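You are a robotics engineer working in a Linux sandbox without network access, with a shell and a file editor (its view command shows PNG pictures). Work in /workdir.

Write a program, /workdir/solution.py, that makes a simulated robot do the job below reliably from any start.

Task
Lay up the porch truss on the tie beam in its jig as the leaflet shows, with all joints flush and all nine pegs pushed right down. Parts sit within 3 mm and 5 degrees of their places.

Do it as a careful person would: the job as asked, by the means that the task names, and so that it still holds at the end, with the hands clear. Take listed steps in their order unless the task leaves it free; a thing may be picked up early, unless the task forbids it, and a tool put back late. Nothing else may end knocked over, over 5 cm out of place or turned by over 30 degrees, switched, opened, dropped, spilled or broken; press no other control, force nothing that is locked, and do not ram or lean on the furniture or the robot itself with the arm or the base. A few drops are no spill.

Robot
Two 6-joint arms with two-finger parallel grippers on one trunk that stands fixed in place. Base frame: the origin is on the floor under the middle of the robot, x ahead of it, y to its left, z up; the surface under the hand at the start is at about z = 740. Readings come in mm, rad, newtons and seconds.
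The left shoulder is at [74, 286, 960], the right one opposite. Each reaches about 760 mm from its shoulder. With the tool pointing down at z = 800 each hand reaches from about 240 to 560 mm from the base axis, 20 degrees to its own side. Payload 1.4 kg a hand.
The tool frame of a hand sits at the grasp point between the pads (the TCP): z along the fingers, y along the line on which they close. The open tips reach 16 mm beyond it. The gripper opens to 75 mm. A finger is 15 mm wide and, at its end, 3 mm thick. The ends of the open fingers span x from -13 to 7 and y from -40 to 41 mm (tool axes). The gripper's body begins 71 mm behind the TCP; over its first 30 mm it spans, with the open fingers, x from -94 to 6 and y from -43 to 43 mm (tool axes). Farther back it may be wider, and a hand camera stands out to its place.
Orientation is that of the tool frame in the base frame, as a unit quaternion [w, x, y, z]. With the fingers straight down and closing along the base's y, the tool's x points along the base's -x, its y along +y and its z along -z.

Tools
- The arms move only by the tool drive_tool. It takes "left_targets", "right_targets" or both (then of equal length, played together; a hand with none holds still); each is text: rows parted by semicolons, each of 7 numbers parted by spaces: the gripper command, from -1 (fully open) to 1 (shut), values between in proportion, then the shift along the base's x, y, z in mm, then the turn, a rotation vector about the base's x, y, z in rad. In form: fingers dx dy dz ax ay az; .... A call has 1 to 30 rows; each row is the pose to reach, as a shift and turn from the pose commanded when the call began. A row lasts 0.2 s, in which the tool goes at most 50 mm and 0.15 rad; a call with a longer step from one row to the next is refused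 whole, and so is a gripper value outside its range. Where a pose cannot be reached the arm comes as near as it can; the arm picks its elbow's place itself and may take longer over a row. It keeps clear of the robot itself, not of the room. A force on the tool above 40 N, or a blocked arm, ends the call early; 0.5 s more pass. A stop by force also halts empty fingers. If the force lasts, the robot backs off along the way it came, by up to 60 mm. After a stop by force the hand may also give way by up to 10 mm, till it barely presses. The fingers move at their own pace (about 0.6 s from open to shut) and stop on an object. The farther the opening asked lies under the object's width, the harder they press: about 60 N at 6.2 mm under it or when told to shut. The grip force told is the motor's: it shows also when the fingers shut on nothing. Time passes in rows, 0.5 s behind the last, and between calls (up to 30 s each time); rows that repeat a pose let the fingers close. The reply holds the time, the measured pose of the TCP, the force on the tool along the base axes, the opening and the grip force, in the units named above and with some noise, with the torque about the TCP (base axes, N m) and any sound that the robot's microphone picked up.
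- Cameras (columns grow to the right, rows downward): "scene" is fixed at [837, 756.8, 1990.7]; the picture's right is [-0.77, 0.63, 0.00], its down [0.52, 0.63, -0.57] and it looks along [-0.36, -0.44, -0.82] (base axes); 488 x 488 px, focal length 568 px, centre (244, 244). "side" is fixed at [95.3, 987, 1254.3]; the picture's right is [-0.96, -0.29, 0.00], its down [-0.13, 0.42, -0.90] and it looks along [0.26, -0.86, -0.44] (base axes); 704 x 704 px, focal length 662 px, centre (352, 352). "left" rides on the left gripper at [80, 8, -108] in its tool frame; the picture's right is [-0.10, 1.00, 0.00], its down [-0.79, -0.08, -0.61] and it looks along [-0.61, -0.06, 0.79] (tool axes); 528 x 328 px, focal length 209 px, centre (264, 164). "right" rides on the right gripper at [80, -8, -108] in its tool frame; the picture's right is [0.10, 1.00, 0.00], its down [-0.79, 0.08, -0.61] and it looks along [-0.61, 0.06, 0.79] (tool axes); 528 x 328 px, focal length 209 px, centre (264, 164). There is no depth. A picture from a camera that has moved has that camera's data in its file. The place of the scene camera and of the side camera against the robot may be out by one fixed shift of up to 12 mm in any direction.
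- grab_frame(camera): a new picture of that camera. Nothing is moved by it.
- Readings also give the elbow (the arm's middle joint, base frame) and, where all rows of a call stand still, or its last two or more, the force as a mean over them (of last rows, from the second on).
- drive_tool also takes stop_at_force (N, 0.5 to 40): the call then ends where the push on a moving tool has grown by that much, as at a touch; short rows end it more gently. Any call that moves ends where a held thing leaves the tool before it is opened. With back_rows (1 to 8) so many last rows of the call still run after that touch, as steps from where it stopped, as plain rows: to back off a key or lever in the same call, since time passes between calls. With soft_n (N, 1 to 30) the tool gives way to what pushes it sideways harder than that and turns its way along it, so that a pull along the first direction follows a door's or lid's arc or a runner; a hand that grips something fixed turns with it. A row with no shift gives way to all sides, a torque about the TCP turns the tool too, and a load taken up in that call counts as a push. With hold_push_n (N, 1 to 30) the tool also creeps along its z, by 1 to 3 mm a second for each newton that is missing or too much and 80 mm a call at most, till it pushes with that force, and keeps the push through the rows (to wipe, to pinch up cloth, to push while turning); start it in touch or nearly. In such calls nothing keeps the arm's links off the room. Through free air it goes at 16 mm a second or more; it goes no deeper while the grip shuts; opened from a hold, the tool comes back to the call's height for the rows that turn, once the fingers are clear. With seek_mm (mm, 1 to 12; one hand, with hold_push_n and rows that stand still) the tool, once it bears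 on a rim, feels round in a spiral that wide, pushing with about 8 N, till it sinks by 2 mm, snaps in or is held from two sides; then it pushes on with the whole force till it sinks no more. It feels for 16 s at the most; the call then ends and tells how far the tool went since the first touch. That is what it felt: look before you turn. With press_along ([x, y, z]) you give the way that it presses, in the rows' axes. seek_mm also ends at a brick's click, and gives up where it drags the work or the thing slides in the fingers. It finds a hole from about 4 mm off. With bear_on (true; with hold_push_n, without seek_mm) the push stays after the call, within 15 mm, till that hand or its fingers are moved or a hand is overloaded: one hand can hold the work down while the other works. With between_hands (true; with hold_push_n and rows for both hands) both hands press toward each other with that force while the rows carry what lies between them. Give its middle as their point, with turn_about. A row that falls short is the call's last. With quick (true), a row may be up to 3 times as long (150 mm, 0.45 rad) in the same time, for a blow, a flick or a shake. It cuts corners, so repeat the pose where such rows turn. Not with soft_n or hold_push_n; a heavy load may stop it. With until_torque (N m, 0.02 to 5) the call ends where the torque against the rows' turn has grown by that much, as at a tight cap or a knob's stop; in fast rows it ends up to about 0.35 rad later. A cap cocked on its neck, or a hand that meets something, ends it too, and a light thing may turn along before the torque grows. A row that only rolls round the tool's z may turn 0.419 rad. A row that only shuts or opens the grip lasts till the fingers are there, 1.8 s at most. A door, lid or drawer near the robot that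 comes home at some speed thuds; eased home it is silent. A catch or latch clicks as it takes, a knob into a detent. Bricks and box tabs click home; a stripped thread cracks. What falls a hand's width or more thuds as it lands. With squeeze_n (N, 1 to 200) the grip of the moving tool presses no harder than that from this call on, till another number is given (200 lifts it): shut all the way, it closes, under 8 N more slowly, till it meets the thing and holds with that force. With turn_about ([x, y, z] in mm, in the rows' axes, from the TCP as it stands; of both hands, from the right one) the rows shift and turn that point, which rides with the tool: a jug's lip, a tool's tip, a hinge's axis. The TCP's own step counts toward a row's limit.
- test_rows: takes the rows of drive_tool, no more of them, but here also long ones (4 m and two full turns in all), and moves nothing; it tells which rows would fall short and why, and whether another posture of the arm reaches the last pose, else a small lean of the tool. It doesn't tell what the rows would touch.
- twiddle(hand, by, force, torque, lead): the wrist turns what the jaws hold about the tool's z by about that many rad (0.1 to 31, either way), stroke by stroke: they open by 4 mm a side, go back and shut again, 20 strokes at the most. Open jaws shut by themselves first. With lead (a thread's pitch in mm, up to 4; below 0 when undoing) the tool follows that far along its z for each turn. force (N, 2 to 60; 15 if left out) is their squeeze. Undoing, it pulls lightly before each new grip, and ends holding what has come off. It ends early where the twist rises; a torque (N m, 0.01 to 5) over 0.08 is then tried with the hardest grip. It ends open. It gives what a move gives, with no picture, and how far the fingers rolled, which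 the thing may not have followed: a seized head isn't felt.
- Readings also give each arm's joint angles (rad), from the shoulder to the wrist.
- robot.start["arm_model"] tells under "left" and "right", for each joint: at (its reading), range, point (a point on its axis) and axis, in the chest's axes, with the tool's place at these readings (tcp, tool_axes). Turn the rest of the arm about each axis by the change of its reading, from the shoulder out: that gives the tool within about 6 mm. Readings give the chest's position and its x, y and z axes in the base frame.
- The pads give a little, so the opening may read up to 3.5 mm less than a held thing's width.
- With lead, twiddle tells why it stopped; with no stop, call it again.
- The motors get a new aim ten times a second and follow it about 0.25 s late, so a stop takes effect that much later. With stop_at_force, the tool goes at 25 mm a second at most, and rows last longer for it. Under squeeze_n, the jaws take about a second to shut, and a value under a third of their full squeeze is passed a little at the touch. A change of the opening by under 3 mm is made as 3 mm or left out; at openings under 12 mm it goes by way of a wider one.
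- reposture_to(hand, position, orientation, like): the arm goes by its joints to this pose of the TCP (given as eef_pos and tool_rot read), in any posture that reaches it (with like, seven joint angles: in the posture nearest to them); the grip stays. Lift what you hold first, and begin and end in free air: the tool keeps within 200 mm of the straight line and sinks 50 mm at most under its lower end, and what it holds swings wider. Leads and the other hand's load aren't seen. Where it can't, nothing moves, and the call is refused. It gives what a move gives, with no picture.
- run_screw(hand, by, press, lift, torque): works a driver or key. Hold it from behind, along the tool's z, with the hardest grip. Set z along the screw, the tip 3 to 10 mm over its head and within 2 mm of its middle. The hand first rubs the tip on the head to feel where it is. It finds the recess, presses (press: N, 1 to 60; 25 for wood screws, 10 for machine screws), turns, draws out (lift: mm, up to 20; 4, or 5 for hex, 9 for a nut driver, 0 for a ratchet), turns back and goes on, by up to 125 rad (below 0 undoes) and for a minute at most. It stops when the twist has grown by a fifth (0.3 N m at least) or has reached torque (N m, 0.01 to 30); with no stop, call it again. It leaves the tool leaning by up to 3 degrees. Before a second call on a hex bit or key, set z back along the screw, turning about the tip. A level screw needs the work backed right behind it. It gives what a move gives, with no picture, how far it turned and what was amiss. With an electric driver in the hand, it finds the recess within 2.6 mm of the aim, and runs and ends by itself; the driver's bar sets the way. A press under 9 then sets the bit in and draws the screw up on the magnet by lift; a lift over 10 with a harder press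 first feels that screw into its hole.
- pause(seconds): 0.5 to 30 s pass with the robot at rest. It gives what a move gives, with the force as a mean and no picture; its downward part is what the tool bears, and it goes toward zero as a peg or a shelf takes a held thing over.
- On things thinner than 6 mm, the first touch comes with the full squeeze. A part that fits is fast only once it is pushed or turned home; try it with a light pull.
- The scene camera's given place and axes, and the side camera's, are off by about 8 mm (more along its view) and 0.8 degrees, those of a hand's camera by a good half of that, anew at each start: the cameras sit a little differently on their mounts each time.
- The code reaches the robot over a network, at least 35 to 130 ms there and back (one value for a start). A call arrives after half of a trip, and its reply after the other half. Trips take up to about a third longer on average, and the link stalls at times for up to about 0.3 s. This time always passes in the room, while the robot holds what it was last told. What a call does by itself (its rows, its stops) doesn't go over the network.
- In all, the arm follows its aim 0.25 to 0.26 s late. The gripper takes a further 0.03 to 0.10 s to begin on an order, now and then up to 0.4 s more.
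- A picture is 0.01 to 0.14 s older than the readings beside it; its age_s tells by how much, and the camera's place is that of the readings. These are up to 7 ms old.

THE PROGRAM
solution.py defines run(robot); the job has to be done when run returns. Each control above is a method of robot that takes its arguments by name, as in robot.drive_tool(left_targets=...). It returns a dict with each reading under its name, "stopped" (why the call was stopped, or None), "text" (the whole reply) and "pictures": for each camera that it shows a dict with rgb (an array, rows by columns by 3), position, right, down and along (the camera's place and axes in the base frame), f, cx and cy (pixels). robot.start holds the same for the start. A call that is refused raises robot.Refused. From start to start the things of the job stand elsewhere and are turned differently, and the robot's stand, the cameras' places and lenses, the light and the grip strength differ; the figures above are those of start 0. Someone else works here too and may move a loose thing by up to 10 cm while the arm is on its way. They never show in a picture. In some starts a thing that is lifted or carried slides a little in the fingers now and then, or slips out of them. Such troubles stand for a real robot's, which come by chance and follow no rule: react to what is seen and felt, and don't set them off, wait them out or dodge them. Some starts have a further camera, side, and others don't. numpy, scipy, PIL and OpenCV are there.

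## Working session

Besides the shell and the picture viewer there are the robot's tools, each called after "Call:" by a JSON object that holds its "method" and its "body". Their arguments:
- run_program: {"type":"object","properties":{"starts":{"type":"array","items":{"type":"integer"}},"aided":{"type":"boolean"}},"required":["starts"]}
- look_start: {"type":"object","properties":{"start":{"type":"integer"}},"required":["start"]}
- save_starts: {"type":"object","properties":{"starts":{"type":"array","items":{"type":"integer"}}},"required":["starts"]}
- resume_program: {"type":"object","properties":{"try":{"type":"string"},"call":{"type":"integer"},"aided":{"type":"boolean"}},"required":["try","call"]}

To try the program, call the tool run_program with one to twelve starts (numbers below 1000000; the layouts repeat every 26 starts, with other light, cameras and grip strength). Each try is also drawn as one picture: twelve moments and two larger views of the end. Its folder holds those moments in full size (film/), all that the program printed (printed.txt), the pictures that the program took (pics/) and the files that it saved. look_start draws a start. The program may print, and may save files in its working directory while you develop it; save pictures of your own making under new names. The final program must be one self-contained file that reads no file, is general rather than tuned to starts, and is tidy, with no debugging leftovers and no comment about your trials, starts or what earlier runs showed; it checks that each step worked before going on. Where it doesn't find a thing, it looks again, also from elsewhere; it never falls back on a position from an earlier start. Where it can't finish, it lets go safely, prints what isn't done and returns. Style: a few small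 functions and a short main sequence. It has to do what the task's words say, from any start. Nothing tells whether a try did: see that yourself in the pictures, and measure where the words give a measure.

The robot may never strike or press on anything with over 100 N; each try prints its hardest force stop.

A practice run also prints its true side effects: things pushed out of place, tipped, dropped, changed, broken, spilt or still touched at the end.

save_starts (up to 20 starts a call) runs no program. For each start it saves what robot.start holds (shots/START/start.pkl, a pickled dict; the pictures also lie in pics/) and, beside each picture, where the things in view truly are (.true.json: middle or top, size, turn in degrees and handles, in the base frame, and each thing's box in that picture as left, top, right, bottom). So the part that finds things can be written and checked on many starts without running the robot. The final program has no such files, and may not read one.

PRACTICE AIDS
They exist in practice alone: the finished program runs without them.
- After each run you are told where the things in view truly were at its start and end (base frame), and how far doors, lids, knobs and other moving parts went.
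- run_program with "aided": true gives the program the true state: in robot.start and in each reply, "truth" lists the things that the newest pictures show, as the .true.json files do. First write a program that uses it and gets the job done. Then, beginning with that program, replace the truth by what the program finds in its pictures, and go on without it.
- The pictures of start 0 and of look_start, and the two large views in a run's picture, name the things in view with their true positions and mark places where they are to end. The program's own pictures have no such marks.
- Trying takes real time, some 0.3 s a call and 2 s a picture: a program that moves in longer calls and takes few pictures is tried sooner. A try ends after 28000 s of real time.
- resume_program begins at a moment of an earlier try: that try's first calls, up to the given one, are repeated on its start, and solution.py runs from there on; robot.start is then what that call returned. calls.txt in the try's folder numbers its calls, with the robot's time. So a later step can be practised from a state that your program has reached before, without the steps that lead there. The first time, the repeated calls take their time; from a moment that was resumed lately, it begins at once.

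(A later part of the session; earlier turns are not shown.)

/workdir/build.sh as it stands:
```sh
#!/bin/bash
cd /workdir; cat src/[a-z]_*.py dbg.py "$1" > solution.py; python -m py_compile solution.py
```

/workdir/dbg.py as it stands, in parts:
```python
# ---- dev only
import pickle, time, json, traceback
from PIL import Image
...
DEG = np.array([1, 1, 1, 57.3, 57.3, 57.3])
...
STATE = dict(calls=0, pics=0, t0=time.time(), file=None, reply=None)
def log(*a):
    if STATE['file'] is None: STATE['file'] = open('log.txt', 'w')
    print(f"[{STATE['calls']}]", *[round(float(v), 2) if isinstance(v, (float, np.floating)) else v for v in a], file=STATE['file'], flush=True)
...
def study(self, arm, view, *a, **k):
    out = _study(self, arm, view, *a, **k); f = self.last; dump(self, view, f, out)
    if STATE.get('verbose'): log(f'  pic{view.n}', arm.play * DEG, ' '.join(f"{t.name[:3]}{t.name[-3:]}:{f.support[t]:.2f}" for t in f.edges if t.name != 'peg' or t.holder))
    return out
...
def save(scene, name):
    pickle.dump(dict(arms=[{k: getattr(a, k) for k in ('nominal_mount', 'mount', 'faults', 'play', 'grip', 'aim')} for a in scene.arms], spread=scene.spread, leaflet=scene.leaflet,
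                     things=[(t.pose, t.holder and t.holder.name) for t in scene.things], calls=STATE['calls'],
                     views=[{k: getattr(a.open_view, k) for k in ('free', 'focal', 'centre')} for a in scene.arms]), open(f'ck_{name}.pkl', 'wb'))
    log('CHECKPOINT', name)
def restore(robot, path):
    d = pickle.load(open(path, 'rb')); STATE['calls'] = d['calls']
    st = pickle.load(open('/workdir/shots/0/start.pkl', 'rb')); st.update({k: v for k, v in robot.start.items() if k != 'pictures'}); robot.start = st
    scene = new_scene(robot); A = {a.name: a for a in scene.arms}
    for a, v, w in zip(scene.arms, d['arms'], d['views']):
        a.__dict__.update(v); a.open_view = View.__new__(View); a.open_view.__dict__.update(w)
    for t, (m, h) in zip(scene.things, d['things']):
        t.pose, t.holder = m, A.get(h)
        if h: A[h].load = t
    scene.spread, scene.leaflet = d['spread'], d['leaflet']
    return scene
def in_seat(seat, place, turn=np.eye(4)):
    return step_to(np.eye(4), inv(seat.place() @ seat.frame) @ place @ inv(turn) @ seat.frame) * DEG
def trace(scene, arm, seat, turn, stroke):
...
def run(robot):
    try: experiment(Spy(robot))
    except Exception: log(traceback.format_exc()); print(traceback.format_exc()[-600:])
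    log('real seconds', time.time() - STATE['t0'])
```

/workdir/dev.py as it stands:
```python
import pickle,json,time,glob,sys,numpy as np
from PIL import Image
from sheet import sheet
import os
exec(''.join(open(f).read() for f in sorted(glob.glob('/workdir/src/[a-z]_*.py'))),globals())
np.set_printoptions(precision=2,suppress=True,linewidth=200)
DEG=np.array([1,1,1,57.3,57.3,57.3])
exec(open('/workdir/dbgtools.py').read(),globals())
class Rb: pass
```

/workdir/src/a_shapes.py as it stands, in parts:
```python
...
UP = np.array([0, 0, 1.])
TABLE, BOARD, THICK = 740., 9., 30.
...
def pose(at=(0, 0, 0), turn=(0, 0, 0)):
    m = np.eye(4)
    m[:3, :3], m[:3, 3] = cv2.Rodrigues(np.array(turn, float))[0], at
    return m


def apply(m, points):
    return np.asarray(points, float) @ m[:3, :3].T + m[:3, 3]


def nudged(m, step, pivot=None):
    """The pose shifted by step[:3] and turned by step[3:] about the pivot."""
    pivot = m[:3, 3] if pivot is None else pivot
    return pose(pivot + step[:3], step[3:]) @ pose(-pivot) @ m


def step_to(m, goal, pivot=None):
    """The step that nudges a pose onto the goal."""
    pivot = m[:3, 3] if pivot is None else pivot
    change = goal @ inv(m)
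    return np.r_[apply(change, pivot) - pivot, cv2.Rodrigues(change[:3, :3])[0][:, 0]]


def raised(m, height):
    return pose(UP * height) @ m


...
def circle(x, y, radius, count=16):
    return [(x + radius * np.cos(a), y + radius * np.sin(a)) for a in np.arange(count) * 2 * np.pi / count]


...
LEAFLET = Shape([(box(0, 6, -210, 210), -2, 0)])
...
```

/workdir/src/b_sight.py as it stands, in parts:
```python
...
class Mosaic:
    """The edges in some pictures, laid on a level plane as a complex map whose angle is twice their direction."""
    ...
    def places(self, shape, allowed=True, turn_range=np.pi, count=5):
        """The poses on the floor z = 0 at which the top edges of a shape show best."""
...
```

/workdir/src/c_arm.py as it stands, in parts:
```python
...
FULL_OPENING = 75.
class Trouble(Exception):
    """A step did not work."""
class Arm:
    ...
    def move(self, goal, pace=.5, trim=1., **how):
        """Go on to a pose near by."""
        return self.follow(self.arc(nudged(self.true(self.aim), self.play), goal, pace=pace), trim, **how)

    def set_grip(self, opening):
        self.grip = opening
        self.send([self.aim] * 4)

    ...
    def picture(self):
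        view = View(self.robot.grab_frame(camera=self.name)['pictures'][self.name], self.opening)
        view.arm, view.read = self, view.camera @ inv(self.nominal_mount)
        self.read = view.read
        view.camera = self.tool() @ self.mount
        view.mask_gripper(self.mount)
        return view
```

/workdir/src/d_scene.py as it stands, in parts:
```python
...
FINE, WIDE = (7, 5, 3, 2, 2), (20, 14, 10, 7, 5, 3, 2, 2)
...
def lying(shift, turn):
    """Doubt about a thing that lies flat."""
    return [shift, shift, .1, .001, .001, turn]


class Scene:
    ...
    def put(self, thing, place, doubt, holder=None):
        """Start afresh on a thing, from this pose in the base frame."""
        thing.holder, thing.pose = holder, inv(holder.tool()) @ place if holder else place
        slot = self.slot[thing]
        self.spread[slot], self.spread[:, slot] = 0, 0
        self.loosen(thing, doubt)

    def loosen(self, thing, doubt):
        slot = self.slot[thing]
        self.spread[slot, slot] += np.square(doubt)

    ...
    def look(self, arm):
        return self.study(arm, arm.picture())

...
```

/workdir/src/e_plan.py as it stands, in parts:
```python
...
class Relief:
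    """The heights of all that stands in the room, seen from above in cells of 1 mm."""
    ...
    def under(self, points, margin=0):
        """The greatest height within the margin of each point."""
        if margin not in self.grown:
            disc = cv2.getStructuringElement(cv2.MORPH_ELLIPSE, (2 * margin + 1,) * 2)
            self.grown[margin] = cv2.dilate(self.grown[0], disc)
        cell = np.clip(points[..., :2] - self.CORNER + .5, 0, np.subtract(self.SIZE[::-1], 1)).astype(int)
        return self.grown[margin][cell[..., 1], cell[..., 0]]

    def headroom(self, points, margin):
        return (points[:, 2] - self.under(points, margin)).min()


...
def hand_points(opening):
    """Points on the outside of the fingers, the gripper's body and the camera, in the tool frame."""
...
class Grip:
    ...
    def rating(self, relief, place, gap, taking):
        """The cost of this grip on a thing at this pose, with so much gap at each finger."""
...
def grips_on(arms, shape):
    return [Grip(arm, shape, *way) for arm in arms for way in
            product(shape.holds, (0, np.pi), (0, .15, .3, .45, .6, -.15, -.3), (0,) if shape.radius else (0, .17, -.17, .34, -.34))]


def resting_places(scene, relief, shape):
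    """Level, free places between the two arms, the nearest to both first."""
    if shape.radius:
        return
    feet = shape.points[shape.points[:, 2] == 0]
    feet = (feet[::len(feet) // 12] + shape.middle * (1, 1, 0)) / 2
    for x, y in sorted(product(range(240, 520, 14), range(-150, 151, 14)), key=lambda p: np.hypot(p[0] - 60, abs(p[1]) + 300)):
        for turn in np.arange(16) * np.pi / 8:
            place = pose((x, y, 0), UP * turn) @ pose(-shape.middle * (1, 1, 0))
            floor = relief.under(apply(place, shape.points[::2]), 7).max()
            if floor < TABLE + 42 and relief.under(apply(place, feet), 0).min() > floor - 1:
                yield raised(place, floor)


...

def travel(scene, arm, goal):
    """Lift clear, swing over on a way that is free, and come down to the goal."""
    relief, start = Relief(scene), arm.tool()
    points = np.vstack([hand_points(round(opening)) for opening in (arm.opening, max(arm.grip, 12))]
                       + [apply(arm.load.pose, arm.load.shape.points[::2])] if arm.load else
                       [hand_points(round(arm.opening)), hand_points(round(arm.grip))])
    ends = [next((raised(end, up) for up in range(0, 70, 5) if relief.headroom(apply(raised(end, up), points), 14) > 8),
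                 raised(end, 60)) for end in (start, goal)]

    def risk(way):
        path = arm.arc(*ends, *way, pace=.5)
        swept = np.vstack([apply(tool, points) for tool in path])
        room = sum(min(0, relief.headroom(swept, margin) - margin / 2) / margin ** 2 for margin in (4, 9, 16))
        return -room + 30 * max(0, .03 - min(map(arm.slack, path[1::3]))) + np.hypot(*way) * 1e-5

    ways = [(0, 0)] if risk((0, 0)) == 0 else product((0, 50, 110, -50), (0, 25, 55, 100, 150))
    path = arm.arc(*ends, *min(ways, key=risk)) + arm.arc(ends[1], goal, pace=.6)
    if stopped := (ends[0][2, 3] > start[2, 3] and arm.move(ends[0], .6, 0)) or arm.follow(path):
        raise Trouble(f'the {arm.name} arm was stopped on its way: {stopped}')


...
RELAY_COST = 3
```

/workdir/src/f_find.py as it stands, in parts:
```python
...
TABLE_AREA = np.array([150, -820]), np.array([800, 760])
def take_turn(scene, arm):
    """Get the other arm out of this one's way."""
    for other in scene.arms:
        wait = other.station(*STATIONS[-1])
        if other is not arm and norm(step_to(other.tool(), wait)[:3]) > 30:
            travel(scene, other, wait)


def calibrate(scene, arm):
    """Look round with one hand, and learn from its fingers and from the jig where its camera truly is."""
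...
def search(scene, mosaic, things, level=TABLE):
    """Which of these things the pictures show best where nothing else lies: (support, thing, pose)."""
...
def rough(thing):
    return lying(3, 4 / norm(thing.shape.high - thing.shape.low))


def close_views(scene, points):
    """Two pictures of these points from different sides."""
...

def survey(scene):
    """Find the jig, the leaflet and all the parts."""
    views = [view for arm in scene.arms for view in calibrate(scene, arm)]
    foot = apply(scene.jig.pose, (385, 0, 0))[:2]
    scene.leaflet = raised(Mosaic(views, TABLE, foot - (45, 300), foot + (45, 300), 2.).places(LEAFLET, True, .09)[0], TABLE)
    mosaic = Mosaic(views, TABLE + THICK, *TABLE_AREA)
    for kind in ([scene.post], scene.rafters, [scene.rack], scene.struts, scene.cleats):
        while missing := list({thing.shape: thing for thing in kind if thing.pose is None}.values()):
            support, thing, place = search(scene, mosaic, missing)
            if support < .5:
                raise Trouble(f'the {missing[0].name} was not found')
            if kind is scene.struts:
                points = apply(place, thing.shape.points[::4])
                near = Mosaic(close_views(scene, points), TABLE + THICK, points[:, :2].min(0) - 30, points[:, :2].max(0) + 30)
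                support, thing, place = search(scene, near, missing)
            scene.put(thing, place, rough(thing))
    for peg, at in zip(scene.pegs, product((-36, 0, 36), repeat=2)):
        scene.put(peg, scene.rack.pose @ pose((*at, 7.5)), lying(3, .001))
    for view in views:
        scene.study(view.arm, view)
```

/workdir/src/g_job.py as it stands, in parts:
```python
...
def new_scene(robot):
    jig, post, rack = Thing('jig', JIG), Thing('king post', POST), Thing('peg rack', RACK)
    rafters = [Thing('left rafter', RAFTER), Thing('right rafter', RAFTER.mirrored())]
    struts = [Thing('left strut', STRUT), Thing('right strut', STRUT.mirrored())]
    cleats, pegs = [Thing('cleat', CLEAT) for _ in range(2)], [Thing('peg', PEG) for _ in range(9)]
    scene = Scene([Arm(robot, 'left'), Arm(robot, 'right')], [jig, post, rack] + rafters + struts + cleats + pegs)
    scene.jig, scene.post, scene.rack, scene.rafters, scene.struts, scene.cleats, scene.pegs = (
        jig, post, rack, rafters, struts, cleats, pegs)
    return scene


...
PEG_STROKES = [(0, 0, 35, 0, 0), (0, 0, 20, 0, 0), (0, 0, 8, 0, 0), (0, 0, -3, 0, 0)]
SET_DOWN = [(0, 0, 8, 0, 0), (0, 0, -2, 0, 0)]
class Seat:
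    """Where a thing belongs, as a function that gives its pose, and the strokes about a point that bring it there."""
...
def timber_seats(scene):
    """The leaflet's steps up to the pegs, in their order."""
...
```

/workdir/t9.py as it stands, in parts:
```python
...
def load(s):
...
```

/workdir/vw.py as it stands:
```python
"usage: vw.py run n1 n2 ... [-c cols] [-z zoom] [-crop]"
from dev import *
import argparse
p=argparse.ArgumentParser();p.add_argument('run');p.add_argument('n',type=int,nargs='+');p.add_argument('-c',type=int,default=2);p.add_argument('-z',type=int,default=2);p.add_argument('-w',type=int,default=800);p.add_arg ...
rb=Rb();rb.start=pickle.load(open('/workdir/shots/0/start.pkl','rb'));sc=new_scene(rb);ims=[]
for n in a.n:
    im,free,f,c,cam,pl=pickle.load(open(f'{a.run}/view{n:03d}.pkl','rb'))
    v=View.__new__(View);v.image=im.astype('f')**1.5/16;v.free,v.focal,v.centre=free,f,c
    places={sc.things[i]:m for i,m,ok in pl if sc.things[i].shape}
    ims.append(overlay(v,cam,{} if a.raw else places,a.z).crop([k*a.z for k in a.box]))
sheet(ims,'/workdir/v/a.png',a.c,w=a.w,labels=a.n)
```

```bash
cd /workdir && python - <<'E'
p='src/e_plan.py';s=open(p).read()
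a=s.index("def resting_places(");b=s.index("def travel(")
s=s[:a]+'''def resting_places(relief, shape):
    """Level, free places between the two arms, the nearest to both first."""
    feet = shape.points[shape.points[:, 2] == 0]
    feet = (feet[::len(feet) // 12] + shape.middle * (1, 1, 0)) / 2
    for x, y in sorted(product(range(240, 520, 14), range(-150, 151, 14)), key=lambda p: np.hypot(p[0] - 60, abs(p[1]) + 300)):
        for turn in np.arange(16) * np.pi / 8:
            place = pose((x, y, 0), UP * turn) @ pose(-shape.middle * (1, 1, 0))
            floor = relief.under(apply(place, shape.points[::2]), 7).max()
            if floor < TABLE + 42 and relief.under(apply(place, feet), 0).min() > floor - 1:
                yield resting(raised(place, floor), shape)


def plan(scene, thing, seat, spares):
    """The grip to take a thing with, the seat to bring it to, and its turn there if it is round.

    Where no one grip serves, that seat is a resting place (for a peg, a spare hole) to take it anew from."""
    relief, grips, round_ = Relief(scene, [thing]), grips_on(scene.arms, thing.shape), thing.shape.radius
    takes = {grip: grip.rating(relief, thing.pose, 7, True) for grip in grips}
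    fits = {grip: max(grip.rating(relief, seat.place() @ seat.strokes[k], 3, False) for k in (1, -1)) + grip.cost
            for grip in grips if grip.cost < 2.5}

    def twins(grip):
        return [g for g in fits if g is grip or round_ and (g.arm, g.lean) == (grip.arm, grip.lean)]

    options = [(takes[grip] + fits[twin], grip, twin, seat) for grip in fits for twin in twins(grip)]
    firsts, seconds = (sorted((g for g in cost if cost[g] < np.inf), key=cost.get)[:6] for cost in (takes, fits))
    if firsts and seconds and min(cost for cost, *_ in options) > takes[firsts[0]] + fits[seconds[0]] + RELAY_COST:
        for stop in spares if round_ else islice(resting_places(relief, thing.shape), 300):
            first = min(((takes[g] + twin.rating(relief, stop.place(), 4, False), g, twin)
                         for g in firsts for twin in twins(g) or [g]), key=lambda option: option[0])
            if first[0] < np.inf:
                second = min(fits[g] + twin.rating(relief, stop.place(), 7, True) for g in seconds for twin in twins(g))
                options.append((first[0] + second + RELAY_COST, *first[1:], stop))
    cost, grip, twin, stop = min(options, key=lambda option: option[0])
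    if cost == np.inf:
        raise Trouble(f'there is no way to bring the {thing.name} to its place')
    return grip, stop, twin.closed @ inv(grip.closed)


'''+s[b:]
open(p,'w').write(s)

p='src/f_find.py';s=open(p).read()
a=s.index("def survey(")
s=s[:a]+'''def locate(scene, thing, place):
    """Note where a thing has been found; the pegs that are in the rack go with it."""
    scene.put(thing, place, rough(thing))
    if thing is scene.rack:
        for peg, at in scene.racked.items():
            scene.put(peg, place @ pose((*at, 7.5)), lying(3, .001))


def survey(scene):
    """Find the jig, the leaflet and all the parts."""
    views = [view for arm in scene.arms for view in calibrate(scene, arm)]
    foot = apply(scene.jig.pose, (385, 0, 0))[:2]
    scene.leaflet = raised(Mosaic(views, TABLE, foot - (45, 300), foot + (45, 300), 2.).places(LEAFLET, True, .09)[0], TABLE)
    mosaic = Mosaic(views, TABLE + THICK, *TABLE_AREA)
    for kind in ([scene.post], scene.rafters, [scene.rack], scene.struts, scene.cleats):
        while missing := list({thing.shape: thing for thing in kind if thing.pose is None}.values()):
            support, thing, place = search(scene, mosaic, missing)
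            if support < .5:
                raise Trouble(f'the {missing[0].name} was not found')
            if kind is scene.struts:
                points = apply(place, thing.shape.points[::4])
                near = Mosaic(close_views(scene, points), TABLE + THICK, points[:, :2].min(0) - 30, points[:, :2].max(0) + 30)
                support, thing, place = search(scene, near, missing)
            log('found', thing.name, support)
            locate(scene, thing, place)
    for view in views:
        scene.study(view.arm, view)
    scene.cleats.sort(key=lambda cleat: -cleat.pose[1, 3])


def find_again(scene, thing):
    """Look for a thing round about where it last was."""
    if thing in scene.racked:
        thing = scene.rack
    was, middle = thing.pose, thing.middle()
    for lost in [thing] + list(scene.racked) * (thing is scene.rack):
        lost.pose = None
    views = []
    for radius in (60, 130):
        views += close_views(scene, np.array([(*p, middle[2]) for p in circle(*middle[:2], radius)]))
        support, _, place = search(scene, Mosaic(views, TABLE + THICK, middle[:2] - 330, middle[:2] + 330), [thing])
        log('again', thing.name, support)
        if support > .66:
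            if thing is scene.rack:
                place = min((place @ pose(turn=UP * k * np.pi / 2) for k in range(4)), key=lambda m: norm(step_to(was, m)[3:]))
            locate(scene, thing, place)
            for view in views:
                scene.study(view.arm, view)
            return
    raise Trouble(f'the {thing.name} is lost')
'''
open(p,'w').write(s)

p='src/g_job.py';s=open(p).read()
s=s.replace("""        jig, post, rack, rafters, struts, cleats, pegs)
""","""        jig, post, rack, rafters, struts, cleats, pegs)
    scene.racked, scene.laid = dict(zip(pegs, product((-36, 0, 36), repeat=2))), {}
""")
a=s.index("SLIDE = ")
s=s[:a]+'''def peg_seats(scene):
    """The nine holes, each in the timber that lies on top there; the farthest from the rack first."""
    holes = [(timber, x, y) for timber in [scene.post] + scene.rafters + scene.struts
             for x, y, z in timber.shape.holes if z == THICK]
    seats = [Seat(lambda t=timber, x=x, y=y: pose((*apply(t.pose, (x, y, THICK))[:2], scene.jig.pose[2, 3])), PEG_STROKES)
             for timber, x, y in holes]
    return sorted(seats, key=lambda seat: -abs(seat.place()[1, 3] - scene.rack.pose[1, 3]))


def resting(place, shape):
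    return Seat(lambda: place, PEG_STROKES if shape.radius else SET_DOWN)


SLIDE = np.array([.5, .05, .5, .002, .008, .002])


def watch(scene, arm, thing):
    """Look at a thing that is in the hand or before it."""
    view = arm.picture()
    scene.loosen(thing, SLIDE * bool(thing.holder))
    if thing not in scene.study(arm, view):
        log('  wide look', scene.last.support.get(thing))
        scene.loosen(thing, 12 * SLIDE if thing.holder else 2 * np.array(rough(thing)))
        if thing not in scene.study(arm, view, 12, WIDE):
            raise Trouble(f'the {thing.name} is not where it was')


def close_in(scene, arm, thing, aim, heights):
    """Come down toward aim() step by step, looking before each step."""
    for k, height in enumerate(heights):
        watch(scene, arm, thing)
        if stopped := arm.move(raised(aim(), height), .3, .7 if k else 1):
            raise Trouble(f'the {arm.name} hand was stopped: {stopped}')
    watch(scene, arm, thing)
    log('  off', step_to(aim(), arm.tool()) * DEG, 's', scene.last.support[thing])


def widest(scene, thing, tool, width):
    """How far the fingers can be open round a thing without touching anything else."""
    relief = Relief(scene, [thing])
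    return next((opening for opening in np.minimum(width + np.array([22, 18, 14, 10]), FULL_OPENING)
                 if relief.headroom(apply(tool, hand_points(opening)), 4) > 2), width + 7)


def take(scene, thing, grip):
    arm = grip.arm
    take_turn(scene, arm)
    arm.grip = max(widest(scene, thing, thing.pose @ grip.tool, grip.width), grip.width + 14)
    travel(scene, arm, raised(thing.pose @ grip.tool, 45))
    scene.loosen(thing, lying(1, .005))
    close_in(scene, arm, thing, lambda: thing.pose @ grip.tool, (28, 0))
    arm.set_grip(0)
    if abs(arm.opening - grip.width + 1) > 4:
        log('closed', arm.opening)
        arm.set_grip(min(grip.width + 14, FULL_OPENING))
        raise Trouble(f'the fingers missed the {thing.name}')
    held, pads = inv(grip.closed), np.array([0, 0, 10])
    held = nudged(held, step_to(held, inv(arm.tool()) @ thing.pose, pads) * (1, 0, 1, 0, 1, 0), pads)
    scene.put(thing, arm.tool() @ held, (1, 1.5, 1, .015, .015, .015), arm)
    arm.load = thing
    scene.racked.pop(thing, None)


def shaken(scene):
    """What has been laid can shift in its joints when it is touched."""
    for thing in scene.laid:
        scene.loosen(thing, lying(.7, .008))


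def work_in(scene, arm, seat, turn):
    """Carry the held thing over its seat and make the strokes; where it sticks, lift it and begin again."""
    thing = arm.load

    def aim(stroke=seat.strokes[0]):
        return seat.place() @ stroke @ turn @ inv(thing.pose)

    for bias in (0, -1.5, 1.5, 0):
        travel(scene, arm, raised(aim(), 20))
        scene.loosen(thing, (1, .3, 1, .005, .03, .005))
        close_in(scene, arm, thing, aim, (8, 0))
        shaken(scene)
        for stroke in seat.strokes[1:]:
            tool = raised(aim(stroke), bias * (stroke is not seat.strokes[-1]))
            stopped = arm.move(tool, .15, .5 * (stroke is seat.strokes[1]))
            trace(scene, arm, seat, turn, stroke)
            if stopped or arm.tool()[2, 3] > tool[2, 3] + 6:
                break
        else:
            return
        log('STUCK')
        arm.move(raised(arm.tool(), 30), .3, 0)
    raise Trouble(f'the {thing.name} does not go in')


def let_go(scene, arm):
    thing, place = arm.load, arm.load.place()
    arm.set_grip(widest(scene, thing, arm.tool(), arm.opening))
    arm.load = None
    scene.put(thing, place, (1, 1, 1, .01, .01, .01))
    arm.move(raised(arm.tool(), 45), .5, 0)


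def sits(scene, arm, thing, seat):
    """Whether a new picture shows the thing in this seat."""
    scene.put(thing, seat.place(), (1, 1, 1, .01, .01, .015))
    seen = thing in scene.look(arm)
    log('SITS', seen, scene.last.support.get(thing), in_seat(seat, thing.pose))
    return seen and norm(apply(thing.pose, thing.shape.points) - apply(seat.place(), thing.shape.points), axis=1).max() < 4


def lay(scene, thing, seat, spares=()):
    """Bring a thing into its seat, by way of a resting place where no one grip serves."""
    for _ in range(6):
        grip, stop, turn = plan(scene, thing, seat, spares)
        arm, back = grip.arm, resting(thing.pose, thing.shape)
        log('==', thing.name, arm.name, grip.width, grip.lean, grip.roll, stop is seat, stop.place()[:3, 3])
        try:
            take(scene, thing, grip)
            work_in(scene, arm, stop, turn)
            let_go(scene, arm)
            if not sits(scene, arm, thing, stop):
                raise Trouble(f'the {thing.name} does not sit right')
            if stop is seat:
                scene.laid[thing] = seat
                save(scene, len(scene.laid))
                return
        except Trouble as trouble:
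            log('TROUBLE', trouble, arm.opening)
            if arm.load and arm.opening < 5:
                scene.put(thing, thing.place(), rough(thing))
                arm.load = None
            if arm.load:
                work_in(scene, arm, back, np.eye(4))
                let_go(scene, arm)
            else:
                find_again(scene, thing)
    raise Trouble(f'the {thing.name} could not be laid')


def build(scene):
    for thing, seat in timber_seats(scene):
        if thing not in scene.laid:
            lay(scene, thing, seat)
    seats = peg_seats(scene)
    for k, seat in enumerate(seats):
        peg = min(scene.racked, key=lambda peg: min(norm(peg.pose[:2, 3] - arm.base[:2]) for arm in scene.arms))
        lay(scene, peg, seat, seats[k + 1:])
    for arm in scene.arms:
        take_turn(scene, arm)
'''
open(p,'w').write(s)
p='dbg.py';s=open(p).read()
s=s.replace("calls=STATE['calls'],","calls=STATE['calls'], racked={scene.things.index(t): v for t, v in scene.racked.items()}, laid=[scene.things.index(t) for t in scene.laid], cleats=[scene.things.index(t) for t in scene.cleats],")
s=s.replace("""    scene.spread, scene.leaflet = d['spread'], d['leaflet']
""","""    scene.spread, scene.leaflet = d['spread'], d['leaflet']
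    if 'racked' in d:
        T = scene.things; scene.racked = {T[k]: v for k, v in d['racked'].items()}; scene.laid = {T[k]: None for k in d['laid']}; scene.cleats = [T[k] for k in d['cleats']]
""")
s=s.replace("log('CHECKPOINT', name)","log('CHECKPOINT', name, int(time.time() - STATE['t0']))")
open(p,'w').write(s)
E
cat > x4.py <<'E'
def experiment(robot):
    scene = new_scene(robot)
    survey(scene); save(scene, 0)
    build(scene); log('ALL DONE'); print('ALL DONE')
E
./build.sh x4.py
```

```text
(no output)
```

Call:
{"method": "run_program", "body": {"starts": [0,1,2,3]}}

```text
start 0: the program ran to its end; ended at 454 s after 269 calls; force stops 0; side effects: truss peg is still touched; picture: runs/018_start0/film.png
truly, at the start (base frame, mm): wide king post middle [384.0, 485.0, 755.0], turned 13.0 degrees; long rafter middle [419.0, 242.0, 755.0], turned 135.0 degrees; long rafter middle [416.0, -165.0, 755.0], turned -135.0 degrees; red strut middle [249.0, -359.0, 755.0], turned 2.0 degrees; red strut middle [274.0, -534.0, 755.0], turned 18.0 degrees; dovetailed cleat middle [434.0, 322.0, 755.0], turned -106.0 degrees; dovetailed cleat middle [524.0, 271.0, 755.0], turned -56.0 degrees; short peg middle [476.0, -278.0, 775.0], turned -109.0 degrees; short peg middle [465.0, -312.0, 775.0], turned -109.0 degrees; short peg middle [453.0, -346.0, 775.0], turned -109.0 degrees; short peg middle [510.0, -289.0, 775.0], turned -109.0 degrees; short peg middle [499.0, -324.0, 775.0], turned -109.0 degrees; short peg middle [487.0, -358.0, 775.0], turned -109.0 degrees; short peg middle [544.0, -301.0, 775.0], turned -109.0 degrees; short peg middle [533.0, -335.0, 775.0], turned -109.0 degrees; short peg middle [521.0, -369.0, 775.0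], turned -109.0 degrees
truly, at the end (base frame, mm): wide king post middle [354.0, 40.0, 764.0], turned 0.0 degrees; long rafter middle [337.0, 167.0, 764.0], turned 135.0 degrees; long rafter middle [338.0, -87.0, 764.0], turned -135.0 degrees; red strut middle [333.0, 86.0, 764.0], turned 45.0 degrees; red strut middle [333.0, -6.0, 764.0], turned -45.0 degrees; dovetailed cleat middle [347.0, 194.0, 764.0], turned -45.0 degrees; dovetailed cleat middle [348.0, -115.0, 764.0], turned -135.0 degrees; short peg middle [476.0, -278.0, 775.0], turned -109.0 degrees; short peg middle [464.0, -312.0, 775.0], turned -109.0 degrees; short peg middle [451.0, -344.0, 827.0], turned -110.0 degrees; short peg middle [510.0, -289.0, 775.0], turned -109.0 degrees; short peg middle [499.0, -324.0, 775.0], turned -109.0 degrees; short peg middle [487.0, -358.0, 775.0], turned -109.0 degrees; short peg middle [544.0, -301.0, 775.0], turned -109.0 degrees; short peg middle [533.0, -335.0, 775.0], turned -109.0 degrees; short peg middle [521.0, -369.0, 775.0], turned -109.0 degrees
7, in build
    lay(scene, peg, seat, seats[k + 1:])
    ~~~^^^^^^^^^^^^^^^^^^^^^^^^^^^^^^^^^
  File "solution.py", line 1093, in lay
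    work_in(scene, arm, back, np.eye(4))
    ~~~~~~~^^^^^^^^^^^^^^^^^^^^^^^^^^^^^
  File "solution.py", line 1040, in work_in
    close_in(scene, arm, thing, aim, (8, 0))
    ~~~~~~~~^^^^^^^^^^^^^^^^^^^^^^^^^^^^^^^^
  File "solution.py", line 991, in close_in
    watch(scene, arm, thing)
    ~~~~~^^^^^^^^^^^^^^^^^^^
  File "solution.py", line 985, in watch
    raise Trouble(f'the {thing.name} is not where it was')
<run_path>.Trouble: the peg is not where it was

start 1: the program ran to its end; ended at 514 s after 318 calls; force stops 0; side effects: truss peg is still touched; picture: runs/018_start1/film.png
truly, at the start (base frame, mm): wide king post middle [416.0, 464.0, 755.0], turned -30.0 degrees; long rafter middle [466.0, 144.0, 755.0], turned 135.0 degrees; long rafter middle [466.0, -265.0, 755.0], turned -135.0 degrees; red strut middle [322.0, -472.0, 755.0], turned 15.0 degrees; red strut middle [288.0, -570.0, 755.0], turned -171.0 degrees; dovetailed cleat middle [434.0, 254.0, 755.0], turned -59.0 degrees; dovetailed cleat middle [565.0, 238.0, 755.0], turned -122.0 degrees; short peg middle [524.0, -360.0, 775.0], turned -84.0 degrees; short peg middle [528.0, -396.0, 775.0], turned -84.0 degrees; short peg middle [531.0, -432.0, 775.0], turned -84.0 degrees; short peg middle [560.0, -357.0, 775.0], turned -84.0 degrees; short peg middle [563.0, -393.0, 775.0], turned -84.0 degrees; short peg middle [567.0, -428.0, 775.0], turned -84.0 degrees; short peg middle [596.0, -353.0, 775.0], turned -84.0 degrees; short peg middle [599.0, -389.0, 775.0], turned -84.0 degrees; short peg middle [603.0, -425.0, 775.0], turned -84.0 degrees
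truly, at the end (base frame, mm): wide king post middle [404.0, -61.0, 764.0], turned 0.0 degrees; long rafter middle [387.0, 67.0, 764.0], turned 135.0 degrees; long rafter middle [387.0, -188.0, 764.0], turned -135.0 degrees; red strut middle [382.0, -14.0, 764.0], turned 45.0 degrees; red strut middle [383.0, -107.0, 764.0], turned -46.0 degrees; dovetailed cleat middle [397.0, 94.0, 764.0], turned -46.0 degrees; dovetailed cleat middle [397.0, -215.0, 764.0], turned -135.0 degrees; short peg middle [523.0, -357.0, 834.0], turned -83.0 degrees; short peg middle [528.0, -396.0, 775.0], turned -85.0 degrees; short peg middle [532.0, -432.0, 775.0], turned -84.0 degrees; short peg middle [561.0, -356.0, 775.0], turned -74.0 degrees; short peg middle [565.0, -393.0, 776.0], turned -85.0 degrees; short peg middle [567.0, -428.0, 775.0], turned -84.0 degrees; short peg middle [596.0, -353.0, 775.0], turned -85.0 degrees; short peg middle [600.0, -389.0, 775.0], turned -84.0 degrees; short peg middle [603.0, -425.0, 775.0], turned -84.0 degrees
7, in build
    lay(scene, peg, seat, seats[k + 1:])
    ~~~^^^^^^^^^^^^^^^^^^^^^^^^^^^^^^^^^
  File "solution.py", line 1093, in lay
    work_in(scene, arm, back, np.eye(4))
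    ~~~~~~~^^^^^^^^^^^^^^^^^^^^^^^^^^^^^
  File "solution.py", line 1040, in work_in
    close_in(scene, arm, thing, aim, (8, 0))
    ~~~~~~~~^^^^^^^^^^^^^^^^^^^^^^^^^^^^^^^^
  File "solution.py", line 991, in close_in
    watch(scene, arm, thing)
    ~~~~~^^^^^^^^^^^^^^^^^^^
  File "solution.py", line 985, in watch
    raise Trouble(f'the {thing.name} is not where it was')
<run_path>.Trouble: the peg is not where it was

start 2: the program ran to its end; ended at 541 s after 346 calls; force stops 0; side effects: none; picture: runs/018_start2/film.png
truly, at the start (base frame, mm): wide king post middle [353.0, 278.0, 755.0], turned 8.0 degrees; long rafter middle [423.0, 22.0, 755.0], turned 134.0 degrees; long rafter middle [416.0, -365.0, 755.0], turned -135.0 degrees; red strut middle [426.0, -631.0, 755.0], turned -109.0 degrees; red strut middle [288.0, -631.0, 755.0], turned 105.0 degrees; dovetailed cleat middle [447.0, 183.0, 755.0], turned -96.0 degrees; dovetailed cleat middle [463.0, 113.0, 755.0], turned -88.0 degrees; short peg middle [517.0, -473.0, 775.0], turned -96.0 degrees; short peg middle [513.0, -509.0, 775.0], turned -96.0 degrees; short peg middle [509.0, -545.0, 775.0], turned -96.0 degrees; short peg middle [552.0, -477.0, 775.0], turned -96.0 degrees; short peg middle [549.0, -513.0, 775.0], turned -96.0 degrees; short peg middle [545.0, -549.0, 775.0], turned -96.0 degrees; short peg middle [588.0, -481.0, 775.0], turned -96.0 degrees; short peg middle [584.0, -517.0, 775.0], turned -96.0 degrees; short peg middle [581.0, -553.0, 775.0], turned -96.0 degrees
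truly, at the end (base frame, mm): wide king post middle [354.0, -160.0, 764.0], turned 0.0 degrees; long rafter middle [338.0, -33.0, 764.0], turned 135.0 degrees; long rafter middle [337.0, -288.0, 764.0], turned -135.0 degrees; red strut middle [333.0, -114.0, 764.0], turned 45.0 degrees; red strut middle [333.0, -207.0, 764.0], turned -46.0 degrees; dovetailed cleat middle [348.0, -5.0, 764.0], turned -45.0 degrees; dovetailed cleat middle [347.0, -315.0, 764.0], turned -134.0 degrees; short peg middle [517.0, -474.0, 776.0], turned -96.0 degrees; short peg middle [513.0, -510.0, 775.0], turned -96.0 degrees; short peg middle [510.0, -546.0, 775.0], turned -96.0 degrees; short peg middle [553.0, -478.0, 775.0], turned -96.0 degrees; short peg middle [549.0, -514.0, 775.0], turned -96.0 degrees; short peg middle [545.0, -550.0, 775.0], turned -96.0 degrees; short peg middle [588.0, -482.0, 775.0], turned -96.0 degrees; short peg middle [585.0, -517.0, 775.0], turned -96.0 degrees; short peg middle [581.0, -553.0, 775.0], turned -96.0 degrees
^^^^^^^^^^^^^^^^^^
  File "solution.py", line 1009, in take
    travel(scene, arm, raised(thing.pose @ grip.tool, 45))
    ~~~~~~^^^^^^^^^^^^^^^^^^^^^^^^^^^^^^^^^^^^^^^^^^^^^^^^
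  File "solution.py", line 752, in travel
    ways = [(0, 0)] if risk((0, 0)) == 0 else product((0, 50, 110, -50), (0, 25, 55, 100, 150))
                       ~~~~^^^^^^^^
  File "solution.py", line 750, in risk
    return -room + 30 * max(0, .03 - min(map(arm.slack, path[1::3]))) + np.hypot(*way) * 1e-5
                                     ~~~^^^^^^^^^^^^^^^^^^^^^^^^^^^^
ValueError: min() iterable argument is empty

start 3: the program ran to its end; ended at 76 s after 49 calls; force stops 0; side effects: none; picture: runs/018_start3/film.png
truly, at the start (base frame, mm): wide king post middle [451.0, 363.0, 755.0], turned -1.0 degrees; long rafter middle [509.0, 144.0, 755.0], turned 132.0 degrees; long rafter middle [460.0, -296.0, 755.0], turned -131.0 degrees; red strut middle [236.0, -541.0, 755.0], turned -114.0 degrees; red strut middle [466.0, -533.0, 755.0], turned -14.0 degrees; dovetailed cleat middle [578.0, 249.0, 755.0], turned -67.0 degrees; dovetailed cleat middle [446.0, 440.0, 755.0], turned -95.0 degrees; short peg middle [547.0, -259.0, 775.0], turned -128.0 degrees; short peg middle [524.0, -287.0, 775.0], turned -128.0 degrees; short peg middle [502.0, -315.0, 775.0], turned -128.0 degrees; short peg middle [575.0, -281.0, 775.0], turned -128.0 degrees; short peg middle [553.0, -309.0, 775.0], turned -128.0 degrees; short peg middle [530.0, -337.0, 775.0], turned -128.0 degrees; short peg middle [603.0, -303.0, 775.0], turned -128.0 degrees; short peg middle [581.0, -332.0, 775.0], turned -128.0 degrees; short peg middle [559.0, -360.0, 775.0], turned -128.0 degrees
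truly, at the end (base frame, mm): wide king post middle [451.0, 363.0, 755.0], turned -1.0 degrees; long rafter middle [509.0, 144.0, 755.0], turned 132.0 degrees; long rafter middle [460.0, -296.0, 755.0], turned -131.0 degrees; red strut middle [236.0, -541.0, 755.0], turned -114.0 degrees; red strut middle [466.0, -533.0, 755.0], turned -14.0 degrees; dovetailed cleat middle [578.0, 249.0, 755.0], turned -67.0 degrees; dovetailed cleat middle [446.0, 440.0, 755.0], turned -95.0 degrees; short peg middle [547.0, -259.0, 775.0], turned -128.0 degrees; short peg middle [524.0, -287.0, 775.0], turned -128.0 degrees; short peg middle [502.0, -315.0, 775.0], turned -128.0 degrees; short peg middle [575.0, -281.0, 775.0], turned -128.0 degrees; short peg middle [553.0, -309.0, 775.0], turned -128.0 degrees; short peg middle [530.0, -337.0, 775.0], turned -128.0 degrees; short peg middle [603.0, -303.0, 775.0], turned -128.0 degrees; short peg middle [581.0, -332.0, 775.0], turned -128.0 degrees; short peg middle [559.0, -360.0, 775.0], turned -128.0 degrees
Traceback (most recent call last):
  File "solution.py", line 1177, in run
    try: experiment(Spy(robot))
         ~~~~~~~~~~^^^^^^^^^^^^
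  File "solution.py", line 1182, in experiment
    survey(scene); save(scene, 0)
    ~~~~~~^^^^^^^
  File "solution.py", line 865, in survey
    raise Trouble(f'the {missing[0].name} was not found')
<run_path>.Trouble: the king post was not found
```

```bash
cd /workdir; for d in runs/018*; do echo $d; grep -v -e want -e " off" -e CHECK -e found $d/log.txt | cut -c1-170 | tail -45; done
```

```text
runs/018_start0
[253] SITS True 0.71 [ 1.34 -0.2  -0.01  0.05  0.09 -0.02]
[253] == peg right 12 0 0 False [297.43  56.53 749.  ]
[267]   wide look None
[267] TROUBLE the peg is not where it was 10.6
[269]   wide look 0.7
[269] Traceback (most recent call last):
  File "solution.py", line 1079, in lay
    work_in(scene, arm, stop, turn)
    ~~~~~~~^^^^^^^^^^^^^^^^^^^^^^^^
  File "solution.py", line 1040, in work_in
    close_in(scene, arm, thing, aim, (8, 0))
    ~~~~~~~~^^^^^^^^^^^^^^^^^^^^^^^^^^^^^^^^
  File "solution.py", line 991, in close_in
    watch(scene, arm, thing)
    ~~~~~^^^^^^^^^^^^^^^^^^^
  File "solution.py", line 985, in watch
    raise Trouble(f'the {thing.name} is not where it was')
<run_path>.Trouble: the peg is not where it was

During handling of the above exception, another exception occurred:

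Traceback (most recent call last):
  File "solution.py", line 1177, in run
    try: experiment(Spy(robot))
         ~~~~~~~~~~^^^^^^^^^^^^
  File "solution.py", line 1183, in experiment
    build(scene); log('ALL DONE'); print('ALL DONE')
    ~~~~~^^^^^^^
  File "solution.py", line 1107, in build
    lay(scene, peg, seat, seats[k + 1:])
    ~~~^^^^^^^^^^^^^^^^^^^^^^^^^^^^^^^^^
  File "solution.py", line 1093, in lay
    work_in(scene, arm, back, np.eye(4))
    ~~~~~~~^^^^^^^^^^^^^^^^^^^^^^^^^^^^^
  File "solution.py", line 1040, in work_in
    close_in(scene, arm, thing, aim, (8, 0))
    ~~~~~~~~^^^^^^^^^^^^^^^^^^^^^^^^^^^^^^^^
  File "solution.py", line 991, in close_in
    watch(scene, arm, thing)
    ~~~~~^^^^^^^^^^^^^^^^^^^
  File "solution.py", line 985, in watch
    raise Trouble(f'the {thing.name} is not where it was')
<run_path>.Trouble: the peg is not where it was

[269] real seconds 485.26
runs/018_start1
[306] again peg rack 0.81
[306] == peg right 12 0 0 False [349.63 -44.89 748.98]
[316]   wide look None
[316] TROUBLE the peg is not where it was 10.6
[318]   wide look None
[318] Traceback (most recent call last):
  File "solution.py", line 1079, in lay
    work_in(scene, arm, stop, turn)
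    ~~~~~~~^^^^^^^^^^^^^^^^^^^^^^^^
  File "solution.py", line 1040, in work_in
    close_in(scene, arm, thing, aim, (8, 0))
    ~~~~~~~~^^^^^^^^^^^^^^^^^^^^^^^^^^^^^^^^
  File "solution.py", line 991, in close_in
    watch(scene, arm, thing)
    ~~~~~^^^^^^^^^^^^^^^^^^^
  File "solution.py", line 985, in watch
    raise Trouble(f'the {thing.name} is not where it was')
<run_path>.Trouble: the peg is not where it was

During handling of the above exception, another exception occurred:

Traceback (most recent call last):
  File "solution.py", line 1177, in run
    try: experiment(Spy(robot))
         ~~~~~~~~~~^^^^^^^^^^^^
  File "solution.py", line 1183, in experiment
    build(scene); log('ALL DONE'); print('ALL DONE')
    ~~~~~^^^^^^^
  File "solution.py", line 1107, in build
    lay(scene, peg, seat, seats[k + 1:])
    ~~~^^^^^^^^^^^^^^^^^^^^^^^^^^^^^^^^^
  File "solution.py", line 1093, in lay
    work_in(scene, arm, back, np.eye(4))
    ~~~~~~~^^^^^^^^^^^^^^^^^^^^^^^^^^^^^
  File "solution.py", line 1040, in work_in
    close_in(scene, arm, thing, aim, (8, 0))
    ~~~~~~~~^^^^^^^^^^^^^^^^^^^^^^^^^^^^^^^^
  File "solution.py", line 991, in close_in
    watch(scene, arm, thing)
    ~~~~~^^^^^^^^^^^^^^^^^^^
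  File "solution.py", line 985, in watch
    raise Trouble(f'the {thing.name} is not where it was')
<run_path>.Trouble: the peg is not where it was

[318] real seconds 551.56
runs/018_start2
[158] == right rafter right 38 0 0 True [ 241.39 -159.39  749.02]
[182] SITS True 0.89 [-0.54 -0.72 -0.8  -0.06 -0.1   0.1 ]
[182] == left strut right 30 0.15 0 True [ 241.56 -159.46  749.01]
[209] SITS True 0.79 [-0.28  0.12 -0.6  -0.02  0.19 -0.21]
[209] == right strut right 30 0 0 False [197.9   60.65 779.37]
[230] SITS True 0.9 [-0.55  0.48 -0.65 -0.09 -0.07  0.04]
[230] == right strut right 30 0.15 0 True [ 241.88 -159.35  749.02]
[256] SITS True 0.82 [ 0.43 -0.15 -0.15 -0.03 -0.38 -0.07]
[256] == cleat left 36.8 0 0 True [348.51  -8.87 749.04]
[279] SITS True 0.88 [ 1.26 -0.22 -0.32 -0.14  0.08  0.06]
[279] == cleat left 36.8 0 0 False [234.     4.   779.35]
[297] SITS True 0.79 [-0.04  0.55 -0.24 -0.07  0.1  -0.05]
[297] == cleat right 36.8 0 0 True [ 349.1  -310.33  748.85]
[321] SITS True 0.88 [ 0.84  0.83 -0.39 -0.01  0.05  0.45]
[321] == peg right 12 0 0 True [239.58  70.77 748.99]
[332]   wide look 0.81
[334]   wide look None
[334] TROUBLE the peg is not where it was 10.5
[337]   wide look None
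[346] == peg right 12 0 0 True [239.36  71.15 749.  ]
[346] Traceback (most recent call last):
  File "solution.py", line 1177, in run
    try: experiment(Spy(robot))
         ~~~~~~~~~~^^^^^^^^^^^^
  File "solution.py", line 1183, in experiment
    build(scene); log('ALL DONE'); print('ALL DONE')
    ~~~~~^^^^^^^
  File "solution.py", line 1107, in build
    lay(scene, peg, seat, seats[k + 1:])
    ~~~^^^^^^^^^^^^^^^^^^^^^^^^^^^^^^^^^
  File "solution.py", line 1078, in lay
    take(scene, thing, grip)
    ~~~~^^^^^^^^^^^^^^^^^^^^
  File "solution.py", line 1009, in take
    travel(scene, arm, raised(thing.pose @ grip.tool, 45))
    ~~~~~~^^^^^^^^^^^^^^^^^^^^^^^^^^^^^^^^^^^^^^^^^^^^^^^^
  File "solution.py", line 752, in travel
    ways = [(0, 0)] if risk((0, 0)) == 0 else product((0, 50, 110, -50), (0, 25, 55, 100, 150))
                       ~~~~^^^^^^^^
  File "solution.py", line 750, in risk
    return -room + 30 * max(0, .03 - min(map(arm.slack, path[1::3]))) + np.hypot(*way) * 1e-5
                                     ~~~^^^^^^^^^^^^^^^^^^^^^^^^^^^^
ValueError: min() iterable argument is empty

[346] real seconds 569.68
runs/018_start3
[49] Traceback (most recent call last):
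  File "solution.py", line 1177, in run
    try: experiment(Spy(robot))
         ~~~~~~~~~~^^^^^^^^^^^^
  File "solution.py", line 1182, in experiment
    survey(scene); save(scene, 0)
    ~~~~~~^^^^^^^
  File "solution.py", line 865, in survey

[49] real seconds 77.33
```

```bash
cd /workdir; sed -i "s/print(traceback.format_exc()\[-600:\])/print(traceback.format_exc()[-90:])/; s/log(traceback.format_exc())/log(' '.join(f'{f.name}:{f.lineno}' for f in traceback.extract_tb(sys.exc_info()[2])), repr(sys.exc_info()[1]))/; s/^import pickle, time/import sys, pickle, time/" dbg.py; for s in 0 1 2; do ls runs/018_start$s/view*.pkl | tail -1; done; grep -e STUCK -e TROUBLE -e wide -e again runs/018*/log.txt; N=$(ls runs/018_start0/view*.pkl | wc -l); python vw.py runs/018_start0 $((N-7)) $((N-6)) $((N-5)) $((N-4)) $((N-3)) $((N-2)) -c 3 -z 3 -w 560 -box 160 40 370 240
```

```text
runs/018_start0/view088.pkl
runs/018_start1/view102.pkl
runs/018_start2/view111.pkl
runs/018_start0/log.txt:[267]   wide look None
runs/018_start0/log.txt:[267] TROUBLE the peg is not where it was 10.6
runs/018_start0/log.txt:[269]   wide look 0.7
runs/018_start1/log.txt:[83] STUCK
runs/018_start1/log.txt:[198] STUCK
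runs/018_start1/log.txt:[208] STUCK
runs/018_start1/log.txt:[301]   wide look None
runs/018_start1/log.txt:[301] TROUBLE the peg is not where it was 33.9
runs/018_start1/log.txt:[306] again peg rack 0.81
runs/018_start1/log.txt:[316]   wide look None
runs/018_start1/log.txt:[316] TROUBLE the peg is not where it was 10.6
runs/018_start1/log.txt:[318]   wide look None
runs/018_start2/log.txt:[101] STUCK
runs/018_start2/log.txt:[115] STUCK
runs/018_start2/log.txt:[332]   wide look 0.81
runs/018_start2/log.txt:[334]   wide look None
runs/018_start2/log.txt:[334] TROUBLE the peg is not where it was 10.5
runs/018_start2/log.txt:[337]   wide look None
```

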